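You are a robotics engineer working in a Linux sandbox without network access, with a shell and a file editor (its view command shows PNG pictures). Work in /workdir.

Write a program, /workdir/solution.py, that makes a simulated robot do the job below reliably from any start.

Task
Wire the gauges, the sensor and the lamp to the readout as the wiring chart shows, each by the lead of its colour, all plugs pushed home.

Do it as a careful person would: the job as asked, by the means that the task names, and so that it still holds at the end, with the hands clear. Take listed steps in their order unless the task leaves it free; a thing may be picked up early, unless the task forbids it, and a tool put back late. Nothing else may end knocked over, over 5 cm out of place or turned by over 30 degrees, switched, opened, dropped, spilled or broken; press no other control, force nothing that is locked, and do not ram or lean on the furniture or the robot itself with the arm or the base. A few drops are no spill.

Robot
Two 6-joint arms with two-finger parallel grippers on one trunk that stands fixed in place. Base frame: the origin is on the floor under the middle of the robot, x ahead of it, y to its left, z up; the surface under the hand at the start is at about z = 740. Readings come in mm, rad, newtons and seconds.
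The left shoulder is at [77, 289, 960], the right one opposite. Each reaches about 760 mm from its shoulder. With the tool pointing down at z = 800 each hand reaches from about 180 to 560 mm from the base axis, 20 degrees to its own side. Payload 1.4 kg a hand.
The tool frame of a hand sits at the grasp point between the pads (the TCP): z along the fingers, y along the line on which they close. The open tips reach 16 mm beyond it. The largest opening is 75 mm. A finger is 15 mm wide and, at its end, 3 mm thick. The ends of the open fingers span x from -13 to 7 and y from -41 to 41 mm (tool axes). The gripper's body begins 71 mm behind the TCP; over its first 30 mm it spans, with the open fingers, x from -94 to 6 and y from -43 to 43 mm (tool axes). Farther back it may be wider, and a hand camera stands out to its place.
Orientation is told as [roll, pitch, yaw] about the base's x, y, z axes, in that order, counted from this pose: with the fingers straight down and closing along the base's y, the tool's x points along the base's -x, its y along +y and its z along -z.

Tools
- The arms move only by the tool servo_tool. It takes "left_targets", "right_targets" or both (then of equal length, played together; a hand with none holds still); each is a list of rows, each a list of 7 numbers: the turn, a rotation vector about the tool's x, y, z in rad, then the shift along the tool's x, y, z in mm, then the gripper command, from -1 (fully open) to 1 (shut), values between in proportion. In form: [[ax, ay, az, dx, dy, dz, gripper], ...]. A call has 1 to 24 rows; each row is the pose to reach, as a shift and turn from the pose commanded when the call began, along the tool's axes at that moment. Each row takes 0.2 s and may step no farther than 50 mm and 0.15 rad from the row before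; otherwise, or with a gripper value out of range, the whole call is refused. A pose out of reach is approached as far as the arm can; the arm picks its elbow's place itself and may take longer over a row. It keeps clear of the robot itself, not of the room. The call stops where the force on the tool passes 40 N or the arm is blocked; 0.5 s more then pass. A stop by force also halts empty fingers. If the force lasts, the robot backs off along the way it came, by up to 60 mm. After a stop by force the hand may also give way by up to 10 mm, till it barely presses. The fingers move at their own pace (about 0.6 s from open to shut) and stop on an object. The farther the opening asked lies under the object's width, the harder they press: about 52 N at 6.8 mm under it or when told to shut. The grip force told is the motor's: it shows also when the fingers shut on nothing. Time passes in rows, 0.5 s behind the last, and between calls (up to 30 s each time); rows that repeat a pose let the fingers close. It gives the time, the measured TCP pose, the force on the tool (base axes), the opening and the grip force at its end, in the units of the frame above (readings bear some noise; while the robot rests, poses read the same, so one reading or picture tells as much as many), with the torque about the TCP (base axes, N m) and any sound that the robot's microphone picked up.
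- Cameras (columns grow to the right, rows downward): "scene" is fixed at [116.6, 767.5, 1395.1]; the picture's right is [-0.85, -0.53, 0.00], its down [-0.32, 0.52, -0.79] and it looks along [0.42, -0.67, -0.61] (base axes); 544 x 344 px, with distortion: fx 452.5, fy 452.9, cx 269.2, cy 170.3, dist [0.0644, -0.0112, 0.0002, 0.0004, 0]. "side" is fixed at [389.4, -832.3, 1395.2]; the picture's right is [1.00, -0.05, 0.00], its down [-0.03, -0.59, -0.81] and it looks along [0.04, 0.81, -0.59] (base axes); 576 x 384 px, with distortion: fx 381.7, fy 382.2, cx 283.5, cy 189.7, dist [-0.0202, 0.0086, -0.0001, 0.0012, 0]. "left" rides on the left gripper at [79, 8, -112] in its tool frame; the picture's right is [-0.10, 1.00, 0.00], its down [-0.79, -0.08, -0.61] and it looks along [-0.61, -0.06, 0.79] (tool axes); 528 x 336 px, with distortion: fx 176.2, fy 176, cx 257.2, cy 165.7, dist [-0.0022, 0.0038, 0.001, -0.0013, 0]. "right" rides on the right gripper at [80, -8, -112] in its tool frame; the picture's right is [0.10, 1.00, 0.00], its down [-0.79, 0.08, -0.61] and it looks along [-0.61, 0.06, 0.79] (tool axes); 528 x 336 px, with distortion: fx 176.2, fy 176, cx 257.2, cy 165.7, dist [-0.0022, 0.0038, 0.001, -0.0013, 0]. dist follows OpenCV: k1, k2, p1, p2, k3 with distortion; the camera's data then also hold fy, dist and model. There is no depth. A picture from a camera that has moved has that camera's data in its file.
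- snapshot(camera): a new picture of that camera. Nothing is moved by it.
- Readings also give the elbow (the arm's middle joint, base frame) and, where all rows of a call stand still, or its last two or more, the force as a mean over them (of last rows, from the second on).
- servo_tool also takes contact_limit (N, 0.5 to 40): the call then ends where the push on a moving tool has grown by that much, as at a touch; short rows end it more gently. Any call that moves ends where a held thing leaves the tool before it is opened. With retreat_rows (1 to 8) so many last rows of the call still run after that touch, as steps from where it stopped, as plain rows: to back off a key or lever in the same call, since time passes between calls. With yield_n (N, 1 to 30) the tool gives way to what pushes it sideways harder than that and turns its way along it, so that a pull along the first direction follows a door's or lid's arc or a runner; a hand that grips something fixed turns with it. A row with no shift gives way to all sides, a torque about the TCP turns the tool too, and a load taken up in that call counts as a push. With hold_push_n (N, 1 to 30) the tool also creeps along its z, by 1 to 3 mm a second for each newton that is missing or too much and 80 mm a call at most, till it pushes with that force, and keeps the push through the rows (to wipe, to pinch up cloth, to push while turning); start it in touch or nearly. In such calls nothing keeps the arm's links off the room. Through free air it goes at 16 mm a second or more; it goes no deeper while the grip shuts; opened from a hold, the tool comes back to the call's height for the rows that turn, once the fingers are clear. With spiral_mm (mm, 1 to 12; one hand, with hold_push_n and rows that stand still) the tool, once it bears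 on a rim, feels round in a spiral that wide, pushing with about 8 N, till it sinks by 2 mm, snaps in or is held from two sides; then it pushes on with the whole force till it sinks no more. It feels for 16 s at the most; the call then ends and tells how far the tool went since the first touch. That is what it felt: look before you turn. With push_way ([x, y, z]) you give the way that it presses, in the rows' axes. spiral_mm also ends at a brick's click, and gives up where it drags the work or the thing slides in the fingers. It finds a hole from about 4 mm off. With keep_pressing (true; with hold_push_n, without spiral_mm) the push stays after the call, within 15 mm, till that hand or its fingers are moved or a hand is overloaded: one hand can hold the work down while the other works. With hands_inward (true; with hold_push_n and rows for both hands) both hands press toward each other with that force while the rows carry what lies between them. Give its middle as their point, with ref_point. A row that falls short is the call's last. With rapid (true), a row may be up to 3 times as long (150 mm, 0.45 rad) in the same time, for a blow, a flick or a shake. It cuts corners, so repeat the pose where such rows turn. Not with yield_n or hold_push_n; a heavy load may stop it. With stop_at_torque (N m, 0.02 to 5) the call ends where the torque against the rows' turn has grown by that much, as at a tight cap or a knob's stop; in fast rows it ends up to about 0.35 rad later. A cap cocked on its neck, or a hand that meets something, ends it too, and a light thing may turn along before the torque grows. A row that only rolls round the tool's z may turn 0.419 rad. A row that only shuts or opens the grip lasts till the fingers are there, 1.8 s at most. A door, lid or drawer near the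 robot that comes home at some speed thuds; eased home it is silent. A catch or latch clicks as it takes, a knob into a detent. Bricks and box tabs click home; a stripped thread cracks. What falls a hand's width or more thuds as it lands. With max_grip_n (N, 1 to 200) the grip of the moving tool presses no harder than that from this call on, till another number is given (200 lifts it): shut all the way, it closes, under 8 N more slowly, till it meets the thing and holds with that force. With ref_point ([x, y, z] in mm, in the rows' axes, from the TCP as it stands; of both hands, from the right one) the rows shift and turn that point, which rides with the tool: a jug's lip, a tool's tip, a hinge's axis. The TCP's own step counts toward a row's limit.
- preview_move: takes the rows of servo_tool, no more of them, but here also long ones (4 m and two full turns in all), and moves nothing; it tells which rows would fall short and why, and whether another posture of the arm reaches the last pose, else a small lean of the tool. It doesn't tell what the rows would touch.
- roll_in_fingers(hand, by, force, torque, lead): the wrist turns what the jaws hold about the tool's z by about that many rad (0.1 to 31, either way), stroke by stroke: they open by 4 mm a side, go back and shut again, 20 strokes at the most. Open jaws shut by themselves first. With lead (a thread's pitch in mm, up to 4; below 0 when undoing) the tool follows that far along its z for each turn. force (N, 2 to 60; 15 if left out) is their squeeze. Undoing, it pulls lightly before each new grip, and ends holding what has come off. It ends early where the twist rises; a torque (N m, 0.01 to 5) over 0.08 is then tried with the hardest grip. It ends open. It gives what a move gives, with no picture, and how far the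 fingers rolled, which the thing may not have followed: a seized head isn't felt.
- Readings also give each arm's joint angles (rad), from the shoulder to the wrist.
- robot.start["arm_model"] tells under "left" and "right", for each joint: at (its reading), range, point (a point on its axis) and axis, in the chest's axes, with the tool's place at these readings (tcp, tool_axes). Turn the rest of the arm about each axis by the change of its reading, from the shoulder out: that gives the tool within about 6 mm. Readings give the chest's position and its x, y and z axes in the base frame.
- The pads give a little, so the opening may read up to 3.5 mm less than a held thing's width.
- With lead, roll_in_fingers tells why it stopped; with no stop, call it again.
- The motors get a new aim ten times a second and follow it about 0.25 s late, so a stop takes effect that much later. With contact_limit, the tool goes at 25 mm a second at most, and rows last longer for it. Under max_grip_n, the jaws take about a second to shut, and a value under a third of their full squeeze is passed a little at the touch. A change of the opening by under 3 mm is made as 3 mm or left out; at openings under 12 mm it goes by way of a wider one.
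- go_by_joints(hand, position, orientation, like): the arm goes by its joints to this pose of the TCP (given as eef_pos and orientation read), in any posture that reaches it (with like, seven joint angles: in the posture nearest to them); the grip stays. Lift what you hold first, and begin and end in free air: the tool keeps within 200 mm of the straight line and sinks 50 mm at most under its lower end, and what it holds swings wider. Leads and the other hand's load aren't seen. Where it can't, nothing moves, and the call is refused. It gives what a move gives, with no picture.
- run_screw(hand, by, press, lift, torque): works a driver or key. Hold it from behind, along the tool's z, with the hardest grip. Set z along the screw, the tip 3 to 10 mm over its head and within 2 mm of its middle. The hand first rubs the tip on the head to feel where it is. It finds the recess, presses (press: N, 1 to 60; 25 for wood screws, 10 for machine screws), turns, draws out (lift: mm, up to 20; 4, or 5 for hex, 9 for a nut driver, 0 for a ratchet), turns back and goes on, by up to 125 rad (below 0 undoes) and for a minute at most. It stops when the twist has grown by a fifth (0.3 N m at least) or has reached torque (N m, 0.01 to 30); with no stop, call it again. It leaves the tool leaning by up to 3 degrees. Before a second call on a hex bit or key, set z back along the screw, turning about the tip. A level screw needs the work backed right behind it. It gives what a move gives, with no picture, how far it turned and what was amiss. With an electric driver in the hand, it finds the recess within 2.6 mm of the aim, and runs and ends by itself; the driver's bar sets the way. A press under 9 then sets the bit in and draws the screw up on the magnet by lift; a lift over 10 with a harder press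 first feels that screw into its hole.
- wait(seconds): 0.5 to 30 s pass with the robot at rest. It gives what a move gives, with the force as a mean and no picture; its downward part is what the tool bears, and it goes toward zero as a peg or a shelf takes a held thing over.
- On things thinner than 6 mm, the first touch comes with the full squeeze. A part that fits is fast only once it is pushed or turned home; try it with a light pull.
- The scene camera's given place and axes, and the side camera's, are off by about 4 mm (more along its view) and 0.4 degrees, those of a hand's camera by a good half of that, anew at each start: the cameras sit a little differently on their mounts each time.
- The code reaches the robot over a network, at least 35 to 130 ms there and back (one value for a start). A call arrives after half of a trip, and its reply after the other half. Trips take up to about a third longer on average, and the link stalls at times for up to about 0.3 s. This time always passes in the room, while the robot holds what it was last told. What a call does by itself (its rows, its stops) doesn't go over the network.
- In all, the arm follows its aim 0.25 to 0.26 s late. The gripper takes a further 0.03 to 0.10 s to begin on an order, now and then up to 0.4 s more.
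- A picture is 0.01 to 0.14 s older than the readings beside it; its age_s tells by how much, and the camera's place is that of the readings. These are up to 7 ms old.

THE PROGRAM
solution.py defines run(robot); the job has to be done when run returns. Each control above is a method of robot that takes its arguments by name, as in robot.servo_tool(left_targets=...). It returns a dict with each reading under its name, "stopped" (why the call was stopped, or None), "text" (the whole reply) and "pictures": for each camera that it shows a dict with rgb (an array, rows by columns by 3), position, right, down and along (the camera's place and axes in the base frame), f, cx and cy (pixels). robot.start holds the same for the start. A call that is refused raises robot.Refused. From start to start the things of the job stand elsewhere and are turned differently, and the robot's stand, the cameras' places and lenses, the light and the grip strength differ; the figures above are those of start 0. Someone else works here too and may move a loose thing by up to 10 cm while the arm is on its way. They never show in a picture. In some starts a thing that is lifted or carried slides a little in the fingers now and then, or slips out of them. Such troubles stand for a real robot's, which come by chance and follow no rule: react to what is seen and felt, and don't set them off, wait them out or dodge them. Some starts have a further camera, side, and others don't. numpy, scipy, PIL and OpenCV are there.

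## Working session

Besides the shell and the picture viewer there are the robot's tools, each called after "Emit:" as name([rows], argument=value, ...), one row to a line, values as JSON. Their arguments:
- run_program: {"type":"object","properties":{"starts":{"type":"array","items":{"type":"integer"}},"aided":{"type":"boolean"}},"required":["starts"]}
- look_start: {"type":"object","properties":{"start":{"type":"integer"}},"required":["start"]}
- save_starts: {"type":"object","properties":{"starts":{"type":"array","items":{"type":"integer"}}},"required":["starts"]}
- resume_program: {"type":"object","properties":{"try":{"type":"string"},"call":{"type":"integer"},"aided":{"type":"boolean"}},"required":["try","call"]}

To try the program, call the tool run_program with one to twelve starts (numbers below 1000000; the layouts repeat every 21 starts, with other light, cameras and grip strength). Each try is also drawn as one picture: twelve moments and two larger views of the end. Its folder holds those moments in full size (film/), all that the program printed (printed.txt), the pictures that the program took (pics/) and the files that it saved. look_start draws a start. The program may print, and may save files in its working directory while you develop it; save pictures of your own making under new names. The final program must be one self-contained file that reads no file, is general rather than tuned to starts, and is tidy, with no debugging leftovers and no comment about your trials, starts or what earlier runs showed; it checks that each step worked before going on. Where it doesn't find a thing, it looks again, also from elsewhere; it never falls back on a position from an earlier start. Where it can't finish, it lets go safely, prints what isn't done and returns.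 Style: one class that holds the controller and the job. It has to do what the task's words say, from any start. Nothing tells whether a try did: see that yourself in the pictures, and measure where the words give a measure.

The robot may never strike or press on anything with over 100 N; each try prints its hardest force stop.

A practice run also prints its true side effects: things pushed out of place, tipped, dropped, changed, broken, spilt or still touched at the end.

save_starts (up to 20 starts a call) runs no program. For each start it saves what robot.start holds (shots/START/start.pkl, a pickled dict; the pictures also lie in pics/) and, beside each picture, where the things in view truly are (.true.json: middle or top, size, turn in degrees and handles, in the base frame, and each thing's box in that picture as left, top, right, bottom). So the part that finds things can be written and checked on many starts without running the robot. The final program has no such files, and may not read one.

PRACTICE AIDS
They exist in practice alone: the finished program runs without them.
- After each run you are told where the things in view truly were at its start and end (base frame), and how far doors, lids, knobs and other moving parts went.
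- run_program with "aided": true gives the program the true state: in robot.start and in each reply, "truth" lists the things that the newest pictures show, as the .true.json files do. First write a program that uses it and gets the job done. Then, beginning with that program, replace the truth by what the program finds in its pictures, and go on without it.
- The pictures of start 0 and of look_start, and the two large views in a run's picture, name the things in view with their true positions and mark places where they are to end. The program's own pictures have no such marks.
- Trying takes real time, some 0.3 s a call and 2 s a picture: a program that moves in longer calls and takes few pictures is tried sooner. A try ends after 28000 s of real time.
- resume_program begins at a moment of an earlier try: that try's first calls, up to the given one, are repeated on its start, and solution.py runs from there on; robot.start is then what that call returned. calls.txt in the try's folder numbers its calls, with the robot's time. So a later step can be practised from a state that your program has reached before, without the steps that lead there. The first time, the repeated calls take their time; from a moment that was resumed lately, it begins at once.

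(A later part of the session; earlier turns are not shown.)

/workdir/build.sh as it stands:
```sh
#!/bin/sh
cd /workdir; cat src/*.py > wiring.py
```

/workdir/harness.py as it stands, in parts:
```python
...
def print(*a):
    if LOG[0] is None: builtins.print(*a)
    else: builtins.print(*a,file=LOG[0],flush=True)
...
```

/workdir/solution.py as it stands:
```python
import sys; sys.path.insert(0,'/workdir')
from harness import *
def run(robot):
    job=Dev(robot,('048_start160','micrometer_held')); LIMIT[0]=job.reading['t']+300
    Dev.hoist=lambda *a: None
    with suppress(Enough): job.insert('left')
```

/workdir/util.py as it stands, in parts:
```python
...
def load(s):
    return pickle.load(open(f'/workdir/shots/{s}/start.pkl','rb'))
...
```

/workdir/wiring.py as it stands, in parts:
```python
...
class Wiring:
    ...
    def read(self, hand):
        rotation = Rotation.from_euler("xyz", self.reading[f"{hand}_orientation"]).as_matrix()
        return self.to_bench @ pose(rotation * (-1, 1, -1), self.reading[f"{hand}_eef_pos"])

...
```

```bash
cd /workdir && for f in runs/047*/log.txt runs/048*/log.txt; do grep -B22 "sits badly\|no room for" $f | grep -E "PICK|held |check|press|Trying|closed" | cut -c1-130 | sed "s/^/${f:5:12} /"; done | head -120
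```

```text
047_start128   press 26 [ 3.2 -2.9  4.7] F [ -1.  -2. -27.] False true [-3. -2.  6.] 33
047_start128   press 30 [ 2.9 -4.8  7.2] F [  1.  -1. -28.] False true [-2. -2.  6.] 34
047_start128   press 6 [ 2.7 -1.5  4.6] F [ -2.   0. -10.] False true [-3. -2.  5.] 32
047_start128   press 6 [-0.4 -0.7  4.7] F [ -5.  -2. -10.] False true [-5. -0.  5.] 33
047_start128   press 10 [ 0.7 -0.5  4.4] F [ -2.   0. -13.] False true [-5. -0.  5.] 33
047_start128   press 14 [ 0.5 -0.5  4.5] F [  0.  -0. -14.] False true [-4. -0.  6.] 33
047_start128   press 18 [ 0.8 -0.2  4.4] F [ -1.  -0. -21.] False true [-4. -0.  6.] 33
047_start128   press 22 [ 2.7 -1.1  4.4] F [ -1.  -0. -24.] False true [-3. -1.  6.] 33
047_start128   press 26 [ 2.9 -3.1  5.2] F [ -1.  -0. -28.] False true [-3. -1.  6.] 33
047_start128   press 30 [ 2.  -4.4  8. ] F [  1.  -0. -29.] False true [-3. -1.  6.] 34
047_start128   press 6 [ 2.2 -0.5  4.5] F [ -7.  -1. -13.] False true [-3. -1.  5.] 32
047_start128   check 104 clear 7.3 w 15.1 [-0.1 13.9] a-51 T-e [-6.3 -0.3  2.6] tilt 33/8
047_start128   check 105 clear 11.3 w 15.1 [-5.2 10.6] a-71 T-e [-0.6 -0.5  0.6] tilt 25/20
047_start128   press 6 [ 9.5  3.9 -8. ] F [ -4.  -4. -12.] False true [ 7.  5. -8.] 3
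047_start128 Trying again: the orange plug sits badly in the fingers.
047_start130   PICK [ 128. -382.] h84 (40, -15) t 339.8
047_start130   closed roll -0 pitch 0 bend -32
047_start130   held 46 True w 14.9 [-3.5 17.7] a-51 T-e [ 2.6 -0.8  7.2] tilt 90/90
047_start130 MARK sensor_held call 269 t 369.1 look 46
047_start130   check 47 clear 4.8 w 14.9 [-6.3 15.8] a-61 T-e [5.5 0.4 4.9] tilt 90/79
047_start130   check 48 clear 4.6 w 14.9 [-5.5 16.4] a-57 T-e [ 5. -0.  6.] tilt 80/86
047_start130   press 6 [ 3.2  7.3 -6.1] F [-0. -1. -8.] False true [7. 8. 1.] 82
047_start130 Trying again: the black plug sits badly in the fingers.
047_start132   PICK [  43. -234.] h102 (40, 0) t 692.6
047_start132 Trying again: there is no room round the orange plug.
047_start132   PICK [  42. -233.] h108 (35, 0) t 700.6
047_start132   closed roll -1 pitch -0 bend -43
047_start132   held 88 True w 15.0 [-4.6 17.3] a-55 T-e [ 0.2  0.  -1.5] tilt 90/90
047_start132 MARK lamp_held call 516 t 728.2 look 88
047_start132   check 89 clear 11.3 w 15.1 [-4.8 17.2] a-62 T-e [ 1.  -0.4 -0.2] tilt 96/83
047_start132   check 90 clear 11.4 w 15.1 [-5.1 16.9] a-62 T-e [-0.1  0.4 -0.6] tilt 90/89
047_start132   press 6 [0.5 8.  0.3] F [ 2. -0. -5.] False true [0. 8. 0.] 89
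047_start132 Trying again: there is no room for the right hand at socket lamp.
047_start133   PICK [ 64. 339.] h-84 (40, 0) t 14.4
047_start133   closed roll -1 pitch -0 bend 39
047_start133   held 7 True w 14.6 [-4.7 16.6] a-50 T-e [-5.6  1.2 15.5] tilt 91/89
047_start133 MARK micrometer_held call 27 t 44.2 look 7
047_start133   check 8 clear 3.4 w 14.4 [-4.8 16.5] a-60 T-e [-1.6  0.8 16. ] tilt 90/80
047_start133   check 9 clear 3.7 w 14.4 [-3.1 17.6] a-78 T-e [ 2.6  1.5 18. ] tilt 80/72
047_start133   press 6 [  2.7  12.  -12.8] F [  0.   0. -12.] False true [ 5. 11.  4.] 59
047_start133 Trying again: there is no room for the left hand at socket micrometer.
047_start133   check 98 clear 11.4 w 15.0 [-3.4 17.3] a-44 T-e [ 0.4 -0.7 -2.2] tilt 1/0
047_start133   press 6 [-4.2 -8.   3.7] F [ -3.  -0. -10.] False true [-6. -7.  1.] 1
047_start133   check 100 clear 11.1 w 15.2 [-3.9 12.4] a-64 T-e [ 1.  -0.6  1.3] tilt 20/20
047_start133   check 101 clear 12.3 w 15.2 [-3.9 12.4] a-64 T-e [0.6 0.1 1.9] tilt 0/0
047_start133   press 6 [-5.8 -7.2 -0. ] F [ 0.  0. -5.] False true [-6. -7.  1.] 1
047_start133   check 103 clear 12.7 w 15.0 [-6. 11.] a-74 T-e [ 2.7 -0.1  1.3] tilt 1/10
047_start133   check 104 clear 12.5 w 15.0 [-5.8 11.1] a-72 T-e [ 2.  -0.1  1.6] tilt 9/2
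047_start133   press 6 [-8.2 -0.8  0.5] F [-1.  1. -5.] False true [-7. -1.  1.] 7
047_start133 Trying again: there is no room for the right hand at socket OUT.
047_start133   PICK [  61. -387.] h-39 (47, 0) t 1003.0
047_start133   closed roll -1 pitch 30 bend 61
047_start133   held 110 True w 15.2 [-6.4 15.6] a-39 T-e [ 3.1 -0.5 -2.7] tilt 53/60
047_start133   check 113 clear 7.8 w 15.2 [-2.  18.7] a-59 T-e [-4.4 -0.1 -0.6] tilt 7/20
047_start133   check 114 clear 8.6 w 15.0 [-3.9 17.4] a-74 T-e [-4.1 -0.4 -1.3] tilt 26/15
047_start133   press 6 [-6.9 -6.1  0.5] F [ -0.  -2. -10.] False true [-11.  -6.  -2.] 41
047_start133 Trying again: there is no room for the right hand at socket OUT.
047_start133   held 162 True w 15.2 [-3.8 15.8] a-44 T-e [ 1.3  1.2 -2.9] tilt 90/90
047_start133   check 165 clear 10.0 w 15.0 [-3.4 16.1] a-45 T-e [-0.1 -1.1 -1.2] tilt 1/0
047_start133   check 166 clear 9.6 w 15.0 [-3.8 15.8] a-45 T-e [ 0.4 -0.3 -1.9] tilt 1/0
047_start133   press 6 [-7.1 -6.1  4.1] F [-2. -0. -9.] False true [-9. -6.  2.] 1
047_start133   check 168 clear 10.9 w 15.2 [-3.9 10.7] a-65 T-e [ 1.1 -0.4  1.7] tilt 24/20
047_start133   check 169 clear 11.8 w 15.0 [-3.5 11. ] a-67 T-e [ 1.1 -0.3  1.2] tilt 4/3
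047_start133   press 6 [-6.5 -6.2  0.2] F [-0. -0. -6.] False true [-7. -6.  1.] 1
047_start133 Trying again: there is no room for the right hand at socket OUT.
047_start138   PICK [ 199. -329.] h-3 (47, 0) t 535.1
047_start138   closed roll 5 pitch 25 bend 83
047_start138   held 73 True w 15.2 [-7.1 14.1] a-43 T-e [-2.2 -0.1  2.4] tilt 58/65
047_start138   check 76 clear 4.1 w 15.2 [-12.1  10.6] a-50 T-e [ 4.1 -0.8  1.9] tilt 6/7
047_start138   check 77 clear 3.5 w 15.2 [-12.6  10.3] a-52 T-e [ 4.3 -1.   1.1] tilt 14/2
047_start138   press 6 [  0.7 -10.7   2.1] F [-0. -1. -8.] False true [  4. -10.   2.] 17
047_start138 Trying again: the black plug sits badly in the fingers.
047_start139   PICK [  82. -245.] h-51 (46, 15) t 568.1
047_start139   closed roll 0 pitch -1 bend 23
047_start139   held 70 True w 15.0 [ 3.1 16.8] a-44 T-e [-1.2  1.4 -2.4] tilt 89/90
047_start139 MARK 1_held call 410 t 588.2 look 70
047_start139   check 73 clear 7.8 w 15.0 [ 3.2 16.9] a-46 T-e [-1.   1.6 -0.6] tilt 2/2
047_start139   check 74 clear 8.0 w 15.0 [ 3.1 16.8] a-47 T-e [-0.2  0.7 -1.2] tilt 1/1
047_start139   press 6 [ 0.7 10.2  3.2] F [-0.  1. -6.] False true [-1. 11.  1.] 2
047_start139 Trying again: the blue plug sits badly in the fingers.
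048_start149   press 18 [ 1.1 -0.6  7. ] F [  8.  -1. -14.] True true [-2.  0.  9.] 86
048_start149   press 20 [ 1.9 -0.8  6.2] F [  4.   0. -18.] False true [-2.  0.  9.] 85
048_start149   press 6 [-1.5  0.5  8.6] F [ 9. -1. -4.] False true [-2.  0.  9.] 85
048_start149   press 20 [ 2.  -1.   6.6] F [  2.  -0. -20.] False true [-2.  0.  9.] 85
048_start149   press 0 [-1.4  1.2  9.8] F [-2.  0. -0.] False true [-2.  0.  9.] 85
048_start149   PICK [  69. -323.] h-51 (47, 0) t 365.5
048_start149   closed roll -0 pitch 1 bend 34
048_start149   held 49 True w 14.6 [19.3 12.5] a-38 T-e [0.7 1.1 2.7] tilt 85/84
048_start149 MARK TRIG_held call 283 t 383.1 look 49
048_start149 Trying again: there is no room for the right hand at socket TRIG.
048_start151   PICK [ 128. -382.] h87 (40, -15) t 298.6
048_start151   closed roll 0 pitch 0 bend -32
048_start151   held 40 True w 15.1 [-4.3 15. ] a-50 T-e [-3.9  0.1  7.3] tilt 99/90
048_start151 MARK sensor_held call 248 t 328.2 look 40
048_start151   check 41 clear 3.4 w 15.1 [-9.4 11.5] a-56 T-e [ 1.6 -0.4  6.3] tilt 99/85
048_start151   check 42 clear 4.4 w 15.1 [-9.9 11.1] a-56 T-e [2.2 0.1 5.9] tilt 94/90
048_start151   press 6 [ 5.9  7.  -6.2] F [ -2.  -2. -10.] False true [7. 8. 1.] 92
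048_start151 Trying again: the black plug sits badly in the fingers.
048_start154   PICK [ 65. 339.] h-84 (40, 0) t 13.9
048_start154   closed roll -2 pitch 0 bend 39
048_start154   held 7 True w 15.1 [-3.3 17.3] a-50 T-e [-16.7  -2.9   5.3] tilt 110/90
048_start154 MARK micrometer_held call 27 t 42.6 look 7
048_start154   check 8 clear 2.8 w 15.1 [-8.6 14. ] a-42 T-e [-10.5  -0.    1.9] tilt 114/83
048_start154   check 9 clear 2.6 w 15.1 [-5.7 16. ] a-62 T-e [-12.5   0.5   6.6] tilt 121/70
048_start154   press 6 [ 5.3 11.1 -7.1] F [-0. -1. -7.] False true [-7.  9.  1.] 99
048_start154 Trying again: the red plug sits badly in the fingers.
048_start157   PICK [  72. -356.] h138 (15, 180) t 428.0
048_start157 Trying again: the black plug is not where it was.
048_start157   PICK [  88. -372.] h-54 (47, 0) t 433.1
048_start157   closed roll -0 pitch -0 bend 15
048_start157   held 55 True w 15.0 [ 6.3 15.6] a-41 T-e [-1.9 -0.2 -3.4] tilt 89/89
048_start157 MARK TRIG_held call 329 t 449.2 look 55
048_start157   check 57 clear 3.0 w 15.0 [ 4.2 14.4] a-41 T-e [-0.2 -0.9 -2.5] tilt 1/0
048_start157   check 58 clear 4.4 w 15.0 [ 4.2 14.4] a-41 T-e [-0.2 -0.7 -3.3] tilt 1/0
048_start157   press 6 [-1.3  8.5  5.3] F [-4. -0. -9.] False true [-3.  9.  2.] 1
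048_start157 Trying again: the black plug sits badly in the fingers.
048_start159   closed roll 11 pitch 27 bend 34
048_start159 Trying again: the fingers missed the black plug.
048_start159   PICK [  88. -324.] h-54 (47, 0) t 522.5
048_start159   closed roll -15 pitch -5 bend 32
```

```bash
cd /workdir && sh build.sh && cp wiring.py solution.py && (python3 -m pyflakes solution.py 2>&1 | head; true) && awk 'length>110' solution.py; grep -n -i -E "start ?[0-9]|layout|trial|debug|truth|open\(|pickle|imwrite|run [0-9]" solution.py; grep -n "print(" solution.py; python3 - <<'E'
import ast,re
s=open('/workdir/solution.py').read(); t=ast.parse(s)
names=[n.name for n in ast.walk(t) if isinstance(n,(ast.FunctionDef,ast.ClassDef))]+[x.id for n in t.body if isinstance(n,ast.Assign) for x in n.targets if isinstance(x,ast.Name)]
print([n for n in names if len(re.findall(r'\b'+n+r'\b',s))<2])
E
```

```text
python3.13: No module named pyflakes
1875:                print(f"The {self.seated.pop(name)} plug has come out at {name}.")
1917:                print(f"Trying again: {trouble}.")
1926:            print("Not done: the readout and the instruments were not found.")
1939:        print(f"Not done: no plug is in at {', '.join(empty)}." if empty else "All plugs are home.")
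[]
```

Emit:
run_program(starts=[168,169,170,171,172,173,174,175,176,177,178,179])

```text
start 168: the program ran to its end; ended at 828 s after 609 calls; force stops 0; side effects: none; picture: runs/051_start168/film.png
truly, at the start (base frame, mm): yellow lead middle [444.0, 311.0, 743.0]; yellow plug middle [428.0, 198.0, 748.0], turned 58.0 degrees; yellow plug middle [358.0, 237.0, 748.0], turned 76.0 degrees; red lead middle [514.0, 450.0, 743.0]; red plug middle [587.0, 363.0, 748.0], turned 105.0 degrees; red plug middle [512.0, 336.0, 748.0], turned 125.0 degrees; blue lead middle [457.0, -418.0, 744.0]; blue plug middle [495.0, -312.0, 748.0], turned 138.0 degrees; blue plug middle [417.0, -312.0, 748.0], turned -90.0 degrees; black lead middle [597.0, -425.0, 743.0]; black plug middle [624.0, -317.0, 748.0], turned 95.0 degrees; black plug middle [545.0, -327.0, 748.0], turned 89.0 degrees; orange lead middle [420.0, -273.0, 743.0]; orange plug middle [489.0, -186.0, 748.0], turned 74.0 degrees; orange plug middle [413.0, -162.0, 748.0], turned 79.0 degrees
truly, at the end (base frame, mm): yellow lead middle [421.0, 119.0, 780.0]; yellow plug middle [382.0, 70.0, 795.0], turned 85.0 degrees; yellow plug middle [502.0, 235.0, 774.0], turned 20.0 degrees; red lead middle [424.0, 19.0, 785.0]; red plug middle [382.0, 30.0, 795.0], turned 79.0 degrees; red plug middle [502.0, 100.0, 774.0], turned -137.0 degrees; blue lead middle [386.0, 10.0, 824.0]; blue plug middle [382.0, 110.0, 795.0], turned -16.0 degrees; blue plug middle [502.0, -25.0, 774.0], turned -108.0 degrees; black lead middle [403.0, -28.0, 808.0]; black plug middle [382.0, -11.0, 798.0], turned 106.0 degrees; black plug middle [500.0, -120.0, 774.0], turned 167.0 degrees;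 orange lead middle [415.0, -91.0, 796.0]; orange plug middle [382.0, -51.0, 797.0], turned 99.0 degrees; orange plug middle [499.0, -205.0, 774.0], turned 170.0 degrees
Trying again: the yellow plug sits badly in the fingers.
All plugs are home.

start 169: the program ran to its end; ended at 1066 s after 757 calls; force stops 0; side effects: none; picture: runs/051_start169/film.png
truly, at the start (base frame, mm): yellow lead middle [360.0, 188.0, 743.0]; yellow plug middle [359.0, 74.0, 748.0], turned 66.0 degrees; yellow plug middle [284.0, 103.0, 748.0], turned 84.0 degrees; red lead middle [526.0, 358.0, 743.0]; red plug middle [589.0, 263.0, 748.0], turned 98.0 degrees; red plug middle [511.0, 245.0, 748.0], turned 118.0 degrees; blue lead middle [372.0, -532.0, 743.0]; blue plug middle [432.0, -436.0, 748.0], turned 85.0 degrees; blue plug middle [354.0, -420.0, 748.0], turned 83.0 degrees; black lead middle [734.0, -473.0, 743.0]; black plug middle [752.0, -363.0, 748.0], turned 100.0 degrees; black plug middle [674.0, -380.0, 748.0], turned 94.0 degrees; orange lead middle [428.0, -373.0, 744.0]; orange plug middle [430.0, -268.0, 748.0], turned 153.0 degrees; orange plug middle [356.0, -297.0, 748.0], turned 66.0 degrees
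truly, at the end (base frame, mm): yellow lead middle [422.0, -32.0, 782.0]; yellow plug middle [382.0, -80.0, 795.0], turned 65.0 degrees; yellow plug middle [502.0, 85.0, 774.0], turned 92.0 degrees; red lead middle [429.0, -133.0, 781.0]; red plug middle [382.0, -120.0, 795.0], turned 60.0 degrees; red plug middle [502.0, -50.0, 774.0], turned -101.0 degrees; blue lead middle [389.0, -133.0, 837.0]; blue plug middle [382.0, -40.0, 795.0], turned -26.0 degrees; blue plug middle [502.0, -175.0, 774.0], turned 136.0 degrees; black lead middle [405.0, -194.0, 802.0]; black plug middle [382.0, -160.0, 797.0], turned 174.0 degrees; black plug middle [499.0, -270.0, 773.0], turned 155.0 degrees; orange lead middle [434.0, -236.0, 800.0]; orange plug middle [382.0, -200.0, 797.0], turned 80.0 degrees; orange plug middle [500.0, -355.0, 774.0], turned 85.0 degrees
Trying again: the black lead is not where it can be taken.
Trying again: the black lead is not where it can be taken.
Trying again: the fingers missed the black plug.
Trying again: there is no room round the black plug.
Trying again: the black plug sits badly in the fingers.
Trying again: the black plug sits badly in the fingers.
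Trying again: there is no room round the blue plug.
All plugs are home.

start 170: the program ran to its end; ended at 764 s after 574 calls; force stops 0; side effects: none; picture: runs/051_start170/film.png
truly, at the start (base frame, mm): yellow lead middle [360.0, 190.0, 743.0]; yellow plug middle [402.0, 85.0, 748.0], turned 88.0 degrees; yellow plug middle [322.0, 83.0, 748.0], turned 106.0 degrees; red lead middle [561.0, 359.0, 743.0]; red plug middle [559.0, 246.0, 748.0], turned 64.0 degrees; red plug middle [485.0, 275.0, 748.0], turned 84.0 degrees; blue lead middle [417.0, -540.0, 743.0]; blue plug middle [437.0, -428.0, 748.0], turned 85.0 degrees; blue plug middle [358.0, -442.0, 748.0], turned 105.0 degrees; black lead middle [534.0, -554.0, 743.0]; black plug middle [618.0, -481.0, 748.0], turned 60.0 degrees; black plug middle [548.0, -444.0, 748.0], turned 54.0 degrees; orange lead middle [452.0, -364.0, 744.0]; orange plug middle [413.0, -268.0, 748.0], turned 175.0 degrees; orange plug middle [350.0, -317.0, 748.0], turned 125.0 degrees
truly, at the end (base frame, mm): yellow lead middle [420.0, -31.0, 781.0]; yellow plug middle [382.0, -80.0, 795.0], turned 65.0 degrees; yellow plug middle [502.0, 85.0, 774.0], turned 30.0 degrees; red lead middle [423.0, -132.0, 786.0]; red plug middle [382.0, -120.0, 795.0], turned 64.0 degrees; red plug middle [502.0, -50.0, 774.0], turned 104.0 degrees; blue lead middle [389.0, -140.0, 828.0]; blue plug middle [382.0, -40.0, 795.0], turned -30.0 degrees; blue plug middle [502.0, -175.0, 774.0], turned -80.0 degrees; black lead middle [395.0, -175.0, 797.0]; black plug middle [382.0, -160.0, 797.0], turned 80.0 degrees; black plug middle [500.0, -270.0, 774.0], turned 91.0 degrees; orange lead middle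 [413.0, -238.0, 798.0]; orange plug middle [382.0, -200.0, 797.0], turned 80.0 degrees; orange plug middle [499.0, -354.0, 774.0], turned 94.0 degrees
All plugs are home.

start 171: the program ran to its end; ended at 1201 s after 887 calls; force stops 1, the hardest at 40 N; side effects: none; picture: runs/051_start171/film.png
truly, at the start (base frame, mm): yellow lead middle [491.0, 188.0, 743.0]; yellow plug middle [523.0, 76.0, 748.0], turned 85.0 degrees; yellow plug middle [444.0, 88.0, 748.0], turned 98.0 degrees; red lead middle [593.0, 348.0, 743.0]; red plug middle [606.0, 236.0, 748.0], turned 71.0 degrees; red plug middle [528.0, 255.0, 748.0], turned 62.0 degrees; blue lead middle [535.0, -464.0, 743.0]; blue plug middle [542.0, -351.0, 748.0], turned 114.0 degrees; blue plug middle [466.0, -374.0, 748.0], turned 112.0 degrees; black lead middle [681.0, -519.0, 743.0]; black plug middle [701.0, -410.0, 748.0], turned 99.0 degrees; black plug middle [623.0, -425.0, 748.0], turned 93.0 degrees; orange lead middle [380.0, -347.0, 743.0]; orange plug middle [413.0, -241.0, 748.0], turned 97.0 degrees; orange plug middle [333.0, -247.0, 748.0], turned 97.0 degrees; rod blank carton middle [260.0, 760.0, 1122.0], turned -2.0 degrees
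truly, at the end (base frame, mm): yellow lead middle [475.0, 18.0, 782.0]; yellow plug middle [432.0, -30.0, 795.0], turned 70.0 degrees; yellow plug middle [552.0, 135.0, 774.0], turned 85.0 degrees; red lead middle [474.0, -80.0, 783.0]; red plug middle [432.0, -70.0, 795.0], turned 60.0 degrees; red plug middle [552.0, 0.0, 774.0], turned -104.0 degrees; blue lead middle [434.0, -84.0, 826.0]; blue plug middle [432.0, 10.0, 795.0], turned -30.0 degrees; blue plug middle [552.0, -125.0, 774.0], turned 59.0 degrees; black lead middle [446.0, -134.0, 798.0]; black plug middle [434.0, -109.0, 800.0], turned -3.0 degrees; black plug middle [546.0, -219.0, 774.0], turned -86.0 degrees; orange lead middle [485.0, -191.0, 795.0]; orange plug middle [432.0, -150.0, 797.0], turned 85.0 degrees; orange plug middle [550.0, -305.0, 774.0], turned 148.0 degrees
Trying again: the black plug sits badly in the fingers.
Trying again: the black plug did not go home.
Trying again: the fingers missed the black plug.
Trying again: the fingers missed the black plug.
All plugs are home.

start 172: the program ran to its end; ended at 1704 s after 1282 calls; force stops 1, the hardest at 40 N; side effects: none; picture: runs/051_start172/film.png
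truly, at the start (base frame, mm): yellow lead middle [326.0, 310.0, 743.0]; yellow plug middle [393.0, 218.0, 748.0], turned 102.0 degrees; yellow plug middle [316.0, 197.0, 748.0], turned 120.0 degrees; red lead middle [540.0, 377.0, 743.0]; red plug middle [616.0, 293.0, 748.0], turned 107.0 degrees; red plug middle [541.0, 264.0, 748.0], turned 126.0 degrees; blue lead middle [445.0, -472.0, 746.0]; blue plug middle [508.0, -379.0, 748.0], turned 88.0 degrees; blue plug middle [430.0, -360.0, 748.0], turned 40.0 degrees; black lead middle [510.0, -560.0, 743.0]; black plug middle [561.0, -461.0, 748.0], turned 84.0 degrees; black plug middle [482.0, -453.0, 748.0], turned 77.0 degrees; orange lead middle [418.0, -318.0, 743.0]; orange plug middle [486.0, -221.0, 748.0], turned 48.0 degrees; orange plug middle [408.0, -240.0, 748.0], turned 180.0 degrees
truly, at the end (base frame, mm): yellow lead middle [421.0, 19.0, 782.0]; yellow plug middle [382.0, -30.0, 795.0], turned 70.0 degrees; yellow plug middle [502.0, 135.0, 774.0], turned 59.0 degrees; red lead middle [427.0, -83.0, 778.0]; red plug middle [382.0, -70.0, 795.0], turned 59.0 degrees; red plug middle [502.0, 0.0, 774.0], turned -96.0 degrees; blue lead middle [385.0, -80.0, 832.0]; blue plug middle [382.0, 10.0, 795.0], turned -25.0 degrees; blue plug middle [502.0, -125.0, 774.0], turned -149.0 degrees; black lead middle [430.0, -127.0, 785.0]; black plug middle [500.0, -220.0, 774.0], turned -160.0 degrees; black plug middle [382.0, -110.0, 797.0], turned 180.0 degrees; orange lead middle [449.0, -194.0, 797.0]; orange plug middle [382.0, -150.0, 797.0], turned 80.0 degrees; orange plug middle [500.0, -305.0, 774.0], turned 137.0 degrees
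Trying again: the black plug has slipped out.
Trying again: the black plug did not go home.
Trying again: the black plug did not go home.
Trying again: the black plug sits badly in the fingers.
Trying again: the black plug did not go home.
Trying again: the black plug did not go home.
Trying again: the black plug did not go home.
Trying again: there is no room round the black plug.
Trying again: the black plug is not where it was.
Trying again: the fingers missed the black lead.
Trying again: the fingers missed the black lead.
Trying again: the fingers missed the black lead.
All plugs are home.

start 173: the program ran to its end; ended at 910 s after 625 calls; force stops 0; side effects: none; picture: runs/051_start173/film.png
truly, at the start (base frame, mm): yellow lead middle [366.0, 213.0, 743.0]; yellow plug middle [413.0, 109.0, 748.0], turned 90.0 degrees; yellow plug middle [333.0, 104.0, 748.0], turned 108.0 degrees; red lead middle [517.0, 374.0, 743.0]; red plug middle [540.0, 262.0, 748.0], turned 76.0 degrees; red plug middle [461.0, 275.0, 748.0], turned 96.0 degrees; blue lead middle [539.0, -451.0, 743.0]; blue plug middle [537.0, -337.0, 748.0], turned 119.0 degrees; blue plug middle [462.0, -367.0, 748.0], turned 120.0 degrees; black lead middle [555.0, -559.0, 743.0]; black plug middle [607.0, -460.0, 748.0], turned 81.0 degrees; black plug middle [528.0, -451.0, 748.0], turned -94.0 degrees; orange lead middle [407.0, -343.0, 743.0]; orange plug middle [460.0, -244.0, 748.0], turned 83.0 degrees; orange plug middle [380.0, -235.0, 748.0], turned 86.0 degrees; rod blank carton middle [260.0, 760.0, 1122.0], turned -2.0 degrees
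truly, at the end (base frame, mm): yellow lead middle [470.0, 17.0, 784.0]; yellow plug middle [432.0, -30.0, 795.0], turned 75.0 degrees; yellow plug middle [552.0, 135.0, 774.0], turned -82.0 degrees; red lead middle [472.0, -81.0, 786.0]; red plug middle [432.0, -70.0, 795.0], turned 60.0 degrees; red plug middle [552.0, 0.0, 774.0], turned -125.0 degrees; blue lead middle [438.0, -90.0, 829.0]; blue plug middle [432.0, 10.0, 795.0], turned -26.0 degrees; blue plug middle [552.0, -125.0, 774.0], turned -89.0 degrees; black lead middle [446.0, -125.0, 798.0]; black plug middle [432.0, -110.0, 797.0], turned 85.0 degrees; black plug middle [550.0, -220.0, 774.0], turned 143.0 degrees; orange lead middle [483.0, -191.0, 795.0]; orange plug middle [432.0, -150.0, 797.0], turned 80.0 degrees; orange plug middle [550.0, -305.0, 774.0], turned 119.0 degrees
Trying again: the blue plug sits badly in the fingers.
All plugs are home.

start 174: the program ran to its end; ended at 914 s after 620 calls; force stops 0; side effects: none; picture: runs/051_start174/film.png
truly, at the start (base frame, mm): yellow lead middle [417.0, 258.0, 743.0]; yellow plug middle [501.0, 182.0, 748.0], turned 114.0 degrees; yellow plug middle [430.0, 145.0, 748.0], turned 132.0 degrees; red lead middle [669.0, 422.0, 743.0]; red plug middle [678.0, 308.0, 748.0], turned 69.0 degrees; red plug middle [601.0, 331.0, 748.0], turned 89.0 degrees; blue lead middle [436.0, -402.0, 745.0]; blue plug middle [488.0, -296.0, 748.0], turned -96.0 degrees; blue plug middle [400.0, -296.0, 748.0], turned -49.0 degrees; black lead middle [641.0, -517.0, 743.0]; black plug middle [655.0, -407.0, 748.0], turned 102.0 degrees; black plug middle [578.0, -426.0, 748.0], turned 96.0 degrees; orange lead middle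 [510.0, -349.0, 743.0]; orange plug middle [518.0, -233.0, 748.0], turned 86.0 degrees; orange plug middle [439.0, -267.0, 748.0], turned 112.0 degrees; rod blank carton middle [260.0, 810.0, 1122.0], turned -2.0 degrees
truly, at the end (base frame, mm): yellow lead middle [472.0, 68.0, 781.0]; yellow plug middle [432.0, 20.0, 795.0], turned 80.0 degrees; yellow plug middle [552.0, 184.0, 774.0], turned 91.0 degrees; red lead middle [476.0, -30.0, 787.0]; red plug middle [432.0, -20.0, 795.0], turned 65.0 degrees; red plug middle [552.0, 50.0, 774.0], turned 142.0 degrees; blue lead middle [435.0, -38.0, 825.0]; blue plug middle [432.0, 60.0, 795.0], turned -25.0 degrees; blue plug middle [552.0, -75.0, 774.0], turned 161.0 degrees; black lead middle [447.0, -76.0, 793.0]; black plug middle [432.0, -60.0, 797.0], turned 95.0 degrees; black plug middle [550.0, -170.0, 774.0], turned 87.0 degrees; orange lead middle [481.0, -140.0, 794.0]; orange plug middle [432.0, -101.0, 797.0], turned 90.0 degrees; orange plug middle [549.0, -254.0, 774.0], turned 61.0 degrees
Trying again: there is no room round the black plug.
All plugs are home.

start 175: the program ran to its end; ended at 1208 s after 858 calls; force stops 2, the hardest at 55 N; side effects: none; picture: runs/051_start175/film.png
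truly, at the start (base frame, mm): yellow lead middle [360.0, 313.0, 744.0]; yellow plug middle [370.0, 198.0, 748.0], turned 62.0 degrees; yellow plug middle [295.0, 225.0, 748.0], turned 102.0 degrees; red lead middle [438.0, 428.0, 743.0]; red plug middle [497.0, 331.0, 748.0], turned 89.0 degrees; red plug middle [418.0, 316.0, 748.0], turned 120.0 degrees; blue lead middle [485.0, -488.0, 743.0]; blue plug middle [511.0, -377.0, 748.0], turned 105.0 degrees; blue plug middle [432.0, -388.0, 748.0], turned 103.0 degrees; black lead middle [587.0, -451.0, 743.0]; black plug middle [627.0, -347.0, 748.0], turned 86.0 degrees; black plug middle [547.0, -347.0, 748.0], turned 82.0 degrees; orange lead middle [353.0, -345.0, 743.0]; orange plug middle [373.0, -236.0, 748.0], turned 103.0 degrees; orange plug middle [294.0, -251.0, 748.0], turned 103.0 degrees; wiring chart middle [745.0, -135.0, 903.0], turned -87.0 degrees
truly, at the end (base frame, mm): yellow lead middle [427.0, 90.0, 803.0]; yellow plug middle [382.0, 20.0, 795.0], turned -104.0 degrees; yellow plug middle [502.0, 185.0, 774.0], turned 61.0 degrees; red lead middle [428.0, -31.0, 804.0]; red plug middle [382.0, -20.0, 795.0], turned 60.0 degrees; red plug middle [499.0, 50.0, 774.0], turned 93.0 degrees; blue lead middle [384.0, -34.0, 828.0]; blue plug middle [382.0, 60.0, 795.0], turned -25.0 degrees; blue plug middle [502.0, -75.0, 774.0], turned 114.0 degrees; black lead middle [397.0, -76.0, 797.0]; black plug middle [382.0, -60.0, 797.0], turned 95.0 degrees; black plug middle [500.0, -170.0, 774.0], turned -58.0 degrees; orange lead middle [411.0, -200.0, 820.0]; orange plug middle [499.0, -254.0, 774.0], turned -81.0 degrees; orange plug middle [382.0, -100.0, 797.0], turned 89.0 degrees
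Trying again: no yellow plug is found within reach.
Trying again: no yellow plug is found within reach.
Trying again: the left hand was stopped on its way.
Trying again: the blue plug did not go home.
All plugs are home.

start 176: the program ran to its end; ended at 1022 s after 729 calls; force stops 0; side effects: none; picture: runs/051_start176/film.png
truly, at the start (base frame, mm): yellow lead middle [386.0, 317.0, 743.0]; yellow plug middle [382.0, 204.0, 748.0], turned 64.0 degrees; yellow plug middle [308.0, 235.0, 748.0], turned 82.0 degrees; red lead middle [613.0, 402.0, 743.0]; red plug middle [652.0, 296.0, 748.0], turned 85.0 degrees; red plug middle [572.0, 297.0, 748.0], turned 104.0 degrees; blue lead middle [423.0, -477.0, 743.0]; blue plug middle [494.0, -388.0, 748.0], turned 80.0 degrees; blue plug middle [417.0, -363.0, 748.0], turned 77.0 degrees; black lead middle [598.0, -444.0, 743.0]; black plug middle [687.0, -377.0, 748.0], turned 57.0 degrees; black plug middle [619.0, -335.0, 748.0], turned 51.0 degrees; orange lead middle [304.0, -315.0, 743.0]; orange plug middle [364.0, -221.0, 748.0], turned 81.0 degrees; orange plug middle [285.0, -206.0, 748.0], turned 82.0 degrees
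truly, at the end (base frame, mm): yellow lead middle [421.0, 69.0, 781.0]; yellow plug middle [382.0, 20.0, 795.0], turned 75.0 degrees; yellow plug middle [502.0, 185.0, 774.0], turned 113.0 degrees; red lead middle [417.0, -36.0, 796.0]; red plug middle [382.0, -20.0, 795.0], turned 60.0 degrees; red plug middle [502.0, 50.0, 774.0], turned -97.0 degrees; blue lead middle [408.0, -23.0, 835.0]; blue plug middle [382.0, 60.0, 795.0], turned -20.0 degrees; blue plug middle [502.0, -75.0, 774.0], turned -100.0 degrees; black lead middle [384.0, -101.0, 797.0]; black plug middle [382.0, -60.0, 797.0], turned -175.0 degrees; black plug middle [500.0, -169.0, 774.0], turned 90.0 degrees; orange lead middle [431.0, -141.0, 793.0]; orange plug middle [382.0, -100.0, 797.0], turned 90.0 degrees; orange plug middle [500.0, -255.0, 774.0], turned 91.0 degrees
Trying again: the black plug sits badly in the fingers.
Trying again: the black plug did not go home.
Trying again: there is no room round the black plug.
Trying again: there is no room round the black plug.
All plugs are home.

start 177: the program ran to its end; ended at 946 s after 672 calls; force stops 1, the hardest at 40 N; side effects: none; picture: runs/051_start177/film.png
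truly, at the start (base frame, mm): yellow lead middle [350.0, 318.0, 745.0]; yellow plug middle [319.0, 215.0, 748.0], turned 24.0 degrees; yellow plug middle [252.0, 257.0, 748.0], turned 80.0 degrees; red lead middle [415.0, 390.0, 743.0]; red plug middle [444.0, 280.0, 748.0], turned 71.0 degrees; red plug middle [364.0, 288.0, 748.0], turned 96.0 degrees; blue lead middle [408.0, -394.0, 743.0]; blue plug middle [454.0, -290.0, 748.0], turned 93.0 degrees; blue plug middle [375.0, -285.0, 748.0], turned 153.0 degrees; black lead middle [604.0, -305.0, 743.0]; black plug middle [684.0, -228.0, 748.0], turned 63.0 degrees; black plug middle [612.0, -194.0, 748.0], turned 58.0 degrees; orange lead middle [352.0, -308.0, 743.0]; orange plug middle [373.0, -193.0, 748.0], turned 57.0 degrees; orange plug middle [310.0, -241.0, 748.0], turned -158.0 degrees
truly, at the end (base frame, mm): yellow lead middle [372.0, 115.0, 785.0]; yellow plug middle [332.0, 70.0, 795.0], turned 80.0 degrees; yellow plug middle [452.0, 235.0, 774.0], turned -179.0 degrees; red lead middle [371.0, 18.0, 786.0]; red plug middle [332.0, 30.0, 795.0], turned 74.0 degrees; red plug middle [452.0, 100.0, 774.0], turned -104.0 degrees; blue lead middle [336.0, 9.0, 824.0]; blue plug middle [332.0, 110.0, 795.0], turned -25.0 degrees; blue plug middle [452.0, -25.0, 774.0], turned -89.0 degrees; black lead middle [352.0, -28.0, 809.0]; black plug middle [332.0, -11.0, 798.0], turned 110.0 degrees; black plug middle [450.0, -120.0, 774.0], turned 49.0 degrees; orange lead middle [396.0, -95.0, 789.0]; orange plug middle [332.0, -50.0, 797.0], turned 99.0 degrees; orange plug middle [450.0, -205.0, 774.0], turned 37.0 degrees
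Trying again: there is no room for the right hand at socket 1.
All plugs are home.

start 178: the program ran to its end; ended at 872 s after 608 calls; force stops 1, the hardest at 40 N; side effects: none; picture: runs/051_start178/film.png
truly, at the start (base frame, mm): yellow lead middle [295.0, 254.0, 743.0]; yellow plug middle [391.0, 193.0, 748.0], turned 124.0 degrees; yellow plug middle [327.0, 145.0, 748.0], turned 139.0 degrees; red lead middle [475.0, 346.0, 743.0]; red plug middle [562.0, 273.0, 748.0], turned 115.0 degrees; red plug middle [492.0, 233.0, 748.0], turned 134.0 degrees; blue lead middle [476.0, -522.0, 743.0]; blue plug middle [488.0, -409.0, 748.0], turned 112.0 degrees; blue plug middle [410.0, -429.0, 748.0], turned 128.0 degrees; black lead middle [678.0, -503.0, 743.0]; black plug middle [674.0, -391.0, 748.0], turned 111.0 degrees; black plug middle [601.0, -422.0, 748.0], turned 105.0 degrees; orange lead middle [363.0, -371.0, 743.0]; orange plug middle [395.0, -262.0, 748.0], turned 96.0 degrees; orange plug middle [315.0, -274.0, 748.0], turned 101.0 degrees
truly, at the end (base frame, mm): yellow lead middle [421.0, 19.0, 781.0]; yellow plug middle [382.0, -30.0, 795.0], turned 70.0 degrees; yellow plug middle [502.0, 135.0, 774.0], turned -170.0 degrees; red lead middle [425.0, -82.0, 789.0]; red plug middle [382.0, -70.0, 795.0], turned 71.0 degrees; red plug middle [502.0, 0.0, 774.0], turned -94.0 degrees; blue lead middle [386.0, -83.0, 832.0]; blue plug middle [502.0, -125.0, 774.0], turned -90.0 degrees; blue plug middle [382.0, 10.0, 795.0], turned 65.0 degrees; black lead middle [422.0, -135.0, 787.0]; black plug middle [382.0, -109.0, 798.0], turned 90.0 degrees; black plug middle [500.0, -219.0, 774.0], turned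 32.0 degrees; orange lead middle [437.0, -192.0, 796.0]; orange plug middle [382.0, -150.0, 797.0], turned 80.0 degrees; orange plug middle [500.0, -305.0, 774.0], turned -173.0 degrees
Trying again: the right hand was stopped on its way.
All plugs are home.

start 179: the program ran to its end; ended at 852 s after 582 calls; force stops 0; side effects: none; picture: runs/051_start179/film.png
truly, at the start (base frame, mm): yellow lead middle [395.0, 325.0, 743.0]; yellow plug middle [394.0, 211.0, 748.0], turned 66.0 degrees; yellow plug middle [319.0, 240.0, 748.0], turned 83.0 degrees; red lead middle [545.0, 430.0, 743.0]; red plug middle [587.0, 325.0, 748.0], turned 86.0 degrees; red plug middle [507.0, 323.0, 748.0], turned 106.0 degrees; blue lead middle [397.0, -423.0, 743.0]; blue plug middle [434.0, -316.0, 748.0], turned 99.0 degrees; blue plug middle [354.0, -318.0, 748.0], turned 103.0 degrees; black lead middle [543.0, -478.0, 743.0]; black plug middle [582.0, -374.0, 748.0], turned 89.0 degrees; black plug middle [502.0, -375.0, 748.0], turned 83.0 degrees; orange lead middle [299.0, -313.0, 743.0]; orange plug middle [371.0, -226.0, 748.0], turned 60.0 degrees; orange plug middle [294.0, -204.0, 748.0], turned 76.0 degrees
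truly, at the end (base frame, mm): yellow lead middle [372.0, 69.0, 782.0]; yellow plug middle [332.0, 20.0, 795.0], turned 75.0 degrees; yellow plug middle [452.0, 185.0, 774.0], turned 58.0 degrees; red lead middle [374.0, -35.0, 784.0]; red plug middle [332.0, -20.0, 795.0], turned 65.0 degrees; red plug middle [452.0, 50.0, 774.0], turned -106.0 degrees; blue lead middle [346.0, -33.0, 841.0]; blue plug middle [332.0, 60.0, 795.0], turned -30.0 degrees; blue plug middle [452.0, -75.0, 774.0], turned -174.0 degrees; black lead middle [345.0, -75.0, 798.0]; black plug middle [332.0, -60.0, 797.0], turned 100.0 degrees; black plug middle [450.0, -170.0, 774.0], turned 103.0 degrees; orange lead middle [383.0, -142.0, 792.0]; orange plug middle [332.0, -99.0, 797.0], turned 95.0 degrees; orange plug middle [450.0, -255.0, 774.0], turned 121.0 degrees
Trying again: the red plug sits badly in the fingers.
All plugs are home.
```

```bash
cd /workdir; cp -r src src_051; ls runs/051_start171 runs/051_start171/pics | head -20; head -30 runs/051_start171/calls.txt | cut -c1-220; for s in 168 169 170 171 172 173 174 175 176 177 178 179; do echo "$s: $(grep -E -i 'snap\b|pop|stop|thud' runs/051_start$s/calls.txt | grep -v snapshot | wc -l)"; done; cat sh3.py
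```

```text
runs/051_start171:
calls.txt
film
film.png
pics
printed.txt
solution.py

runs/051_start171/pics:
000_left.json
000_left.png
000_right.json
000_right.png
000_scene.json
000_scene.png
000_side.json
000_side.png
002_left.json
002_left.png
004_right.json
1 1.7 s wait
2 1.8 s snapshot
3 3.3 s wait
4 3.3 s snapshot
5 5.7 s servo_tool
6 7.9 s servo_tool
7 10.1 s servo_tool
8 11.2 s wait
9 11.2 s snapshot
10 17.3 s servo_tool
11 18.4 s wait
12 18.5 s snapshot
13 20.3 s servo_tool
14 21.3 s wait
15 21.4 s snapshot
16 22.7 s servo_tool
17 23.8 s wait
18 23.8 s snapshot
19 25.7 s servo_tool
20 26.8 s wait
21 26.9 s snapshot
22 28.4 s servo_tool
23 29.5 s servo_tool
24 34.8 s servo_tool
25 35.9 s wait
26 37.3 s servo_tool
27 41.4 s servo_tool
28 42.5 s wait
29 42.5 s snapshot
30 44.4 s servo_tool
168: 0
169: 0
170: 0
171: 0
172: 0
173: 0
174: 0
175: 0
176: 0
177: 0
178: 0
179: 0
import sys, cv2, numpy as np, util, glob
from PIL import Image
k=float(sys.argv[1]); ims=[]
for a in sys.argv[2:]:
    run,n,x0,x1,y0,y1=a.split(',')
    f=glob.glob(f'runs/{run}*/pics/{int(n):03d}_*.png')[0]
    im=np.array(Image.open(f).convert('RGB')).astype(np.float32)[::-1,::-1][int(y0):int(y1),int(x0):int(x1)]
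    im=cv2.resize((255*(im/255)**.75).astype(np.uint8),None,fx=k,fy=k,interpolation=cv2.INTER_CUBIC)
    ims.append(util.lab(im,run[-3:]+' '+n))
util.save('a',util.grid(ims,max(1,min(len(ims),1600//ims[0].shape[1]))))
```

View /workdir/runs/051_start171/film.png

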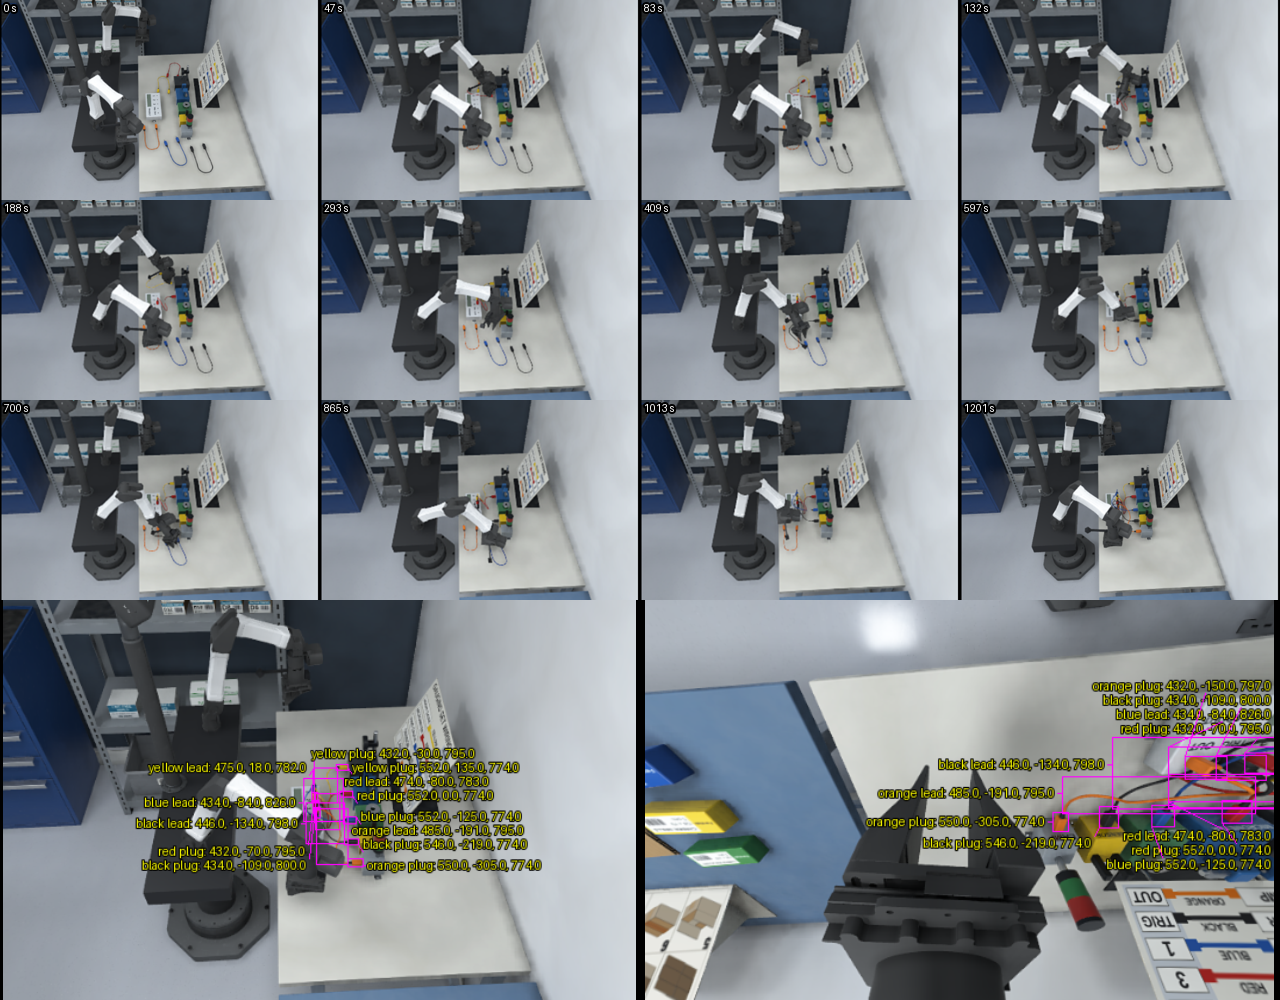

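```bash
cd /workdir && cat > pl.py <<'E'
import sys,glob,json,numpy as np,pickle
run=sys.argv[1]; t0,t1=map(float,sys.argv[2:4]); d=glob.glob(f'runs/{run}*')[0]
O=pickle.load(open('O.pkl','rb'))[int(d.split('start')[-1])%21]
T={int(l.split()[0]):float(l.split()[1]) for l in open(d+'/calls.txt')}
out=[]
for f in sorted(glob.glob(d+'/pics/*.json'),key=lambda f:int(f.split('/')[-1].split('_')[0])):
    n=int(f.split('/')[-1].split('_')[0])
    if n and t0<=T[n]<=t1:
        j=json.load(open(f)); p=np.array(j['position']); a=np.array(j['along']); tcp=p+137*a-(*O[:2],740)
        out.append('%d%s t%.0f (%.0f,%.0f,%.0f)'%(n,f.split('_')[-1][0],T[n],*tcp))
print('; '.join(out))
E
cat runs/051_start171/pics/004_right.json; python3 pl.py 051_start171 290 900
```

```text
{"position": [131.8, -513.2, 1124.7], "right": [-0.0936, 0.9956, -0.0107], "down": [0.7883, 0.0807, 0.61], "along": [0.6081, 0.0486, -0.7924], "f": 176.2, "cx": 257.2, "cy": 165.7, "fy": 176.0, "dist": [-0.0022, 0.0038, 0.001, -0.0013, 0], "model": "radial", "age_s": 0.019}Traceback (most recent call last):
  File "/workdir/pl.py", line 8, in <module>
    if n and t0<=T[n]<=t1:
                 ~^^^
KeyError: 889
```

```bash
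cd /workdir && sed -i 's/if n and t0/if n in T and t0/' pl.py; python3 pl.py 051_start171 290 900; tail -3 runs/051_start171/calls.txt
```

```text
216l t294 (31,46,118); 219l t302 (29,46,103); 248r t344 (54,-293,163); 252r t348 (93,-289,163); 255r t356 (227,-409,89); 258r t363 (228,-411,48); 269r t373 (18,-474,51); 276r t380 (53,-290,162); 279r t386 (34,-430,88); 282r t392 (34,-427,53); 285r t397 (34,-427,40); 288r t403 (34,-427,25); 298r t416 (96,-152,48); 302r t419 (115,-150,51); 328r t454 (61,-23,188); 331r t462 (54,-289,160); 335r t468 (42,-309,86); 338r t474 (47,-316,53); 341r t478 (46,-319,38); 344r t480 (59,-322,34); 349r t486 (26,-70,204); 353r t495 (24,-64,104); 356r t498 (26,-64,87); 368r t508 (47,-369,61); 376r t515 (61,-24,186); 379r t517 (55,-290,162); 382r t520 (44,-317,85); 385r t522 (38,-330,52); 388r t525 (38,-322,46); 391r t527 (37,-322,30); 397r t532 (-7,-8,145); 400r t534 (30,-55,115); 403r t537 (30,-52,99); 481r t604 (-9,-4,151); 485r t608 (30,-50,112); 488r t610 (30,-51,96); 566r t718 (116,-337,47); 572r t724 (60,-21,186); 575r t730 (54,-292,164); 578r t732 (92,-289,86); 582r t740 (116,-306,52); 585r t746 (113,-304,38); 588r t749 (115,-305,23); 593r t753 (54,-290,162); 596r t756 (76,-278,87); 599r t765 (110,-320,53); 602r t768 (112,-324,41); 605r t774 (111,-325,23); 611r t785 (92,-289,163); 614r t788 (79,-277,91); 617r t792 (91,-286,54); 620r t795 (82,-286,58); 623r t803 (78,-287,41); 629r t810 (206,-345,49); 636r t816 (53,-291,162); 639r t819 (110,-283,91); 642r t821 (110,-285,51); 653r t839 (52,-337,50); 659r t856 (53,-290,164); 663r t860 (50,-400,89); 666r t863 (53,-405,53); 669r t866 (54,-403,41); 672r t869 (53,-403,25); 678r t884 (-10,-9,145); 681r t888 (31,-54,114); 684r t891 (30,-55,100)
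885 1197.0 s wait
886 1197.1 s snapshot
887 1200.8 s servo_tool
```

```bash
cd /workdir && python3 sh3.py 1.3 $(for n in 288 298 302 328 344 353 356 376 391 400 403 485 488 572 629 653 672 681 684; do echo -n "051_start171,$n,130,400,50,290 "; done)
```

```text
(no output)
```

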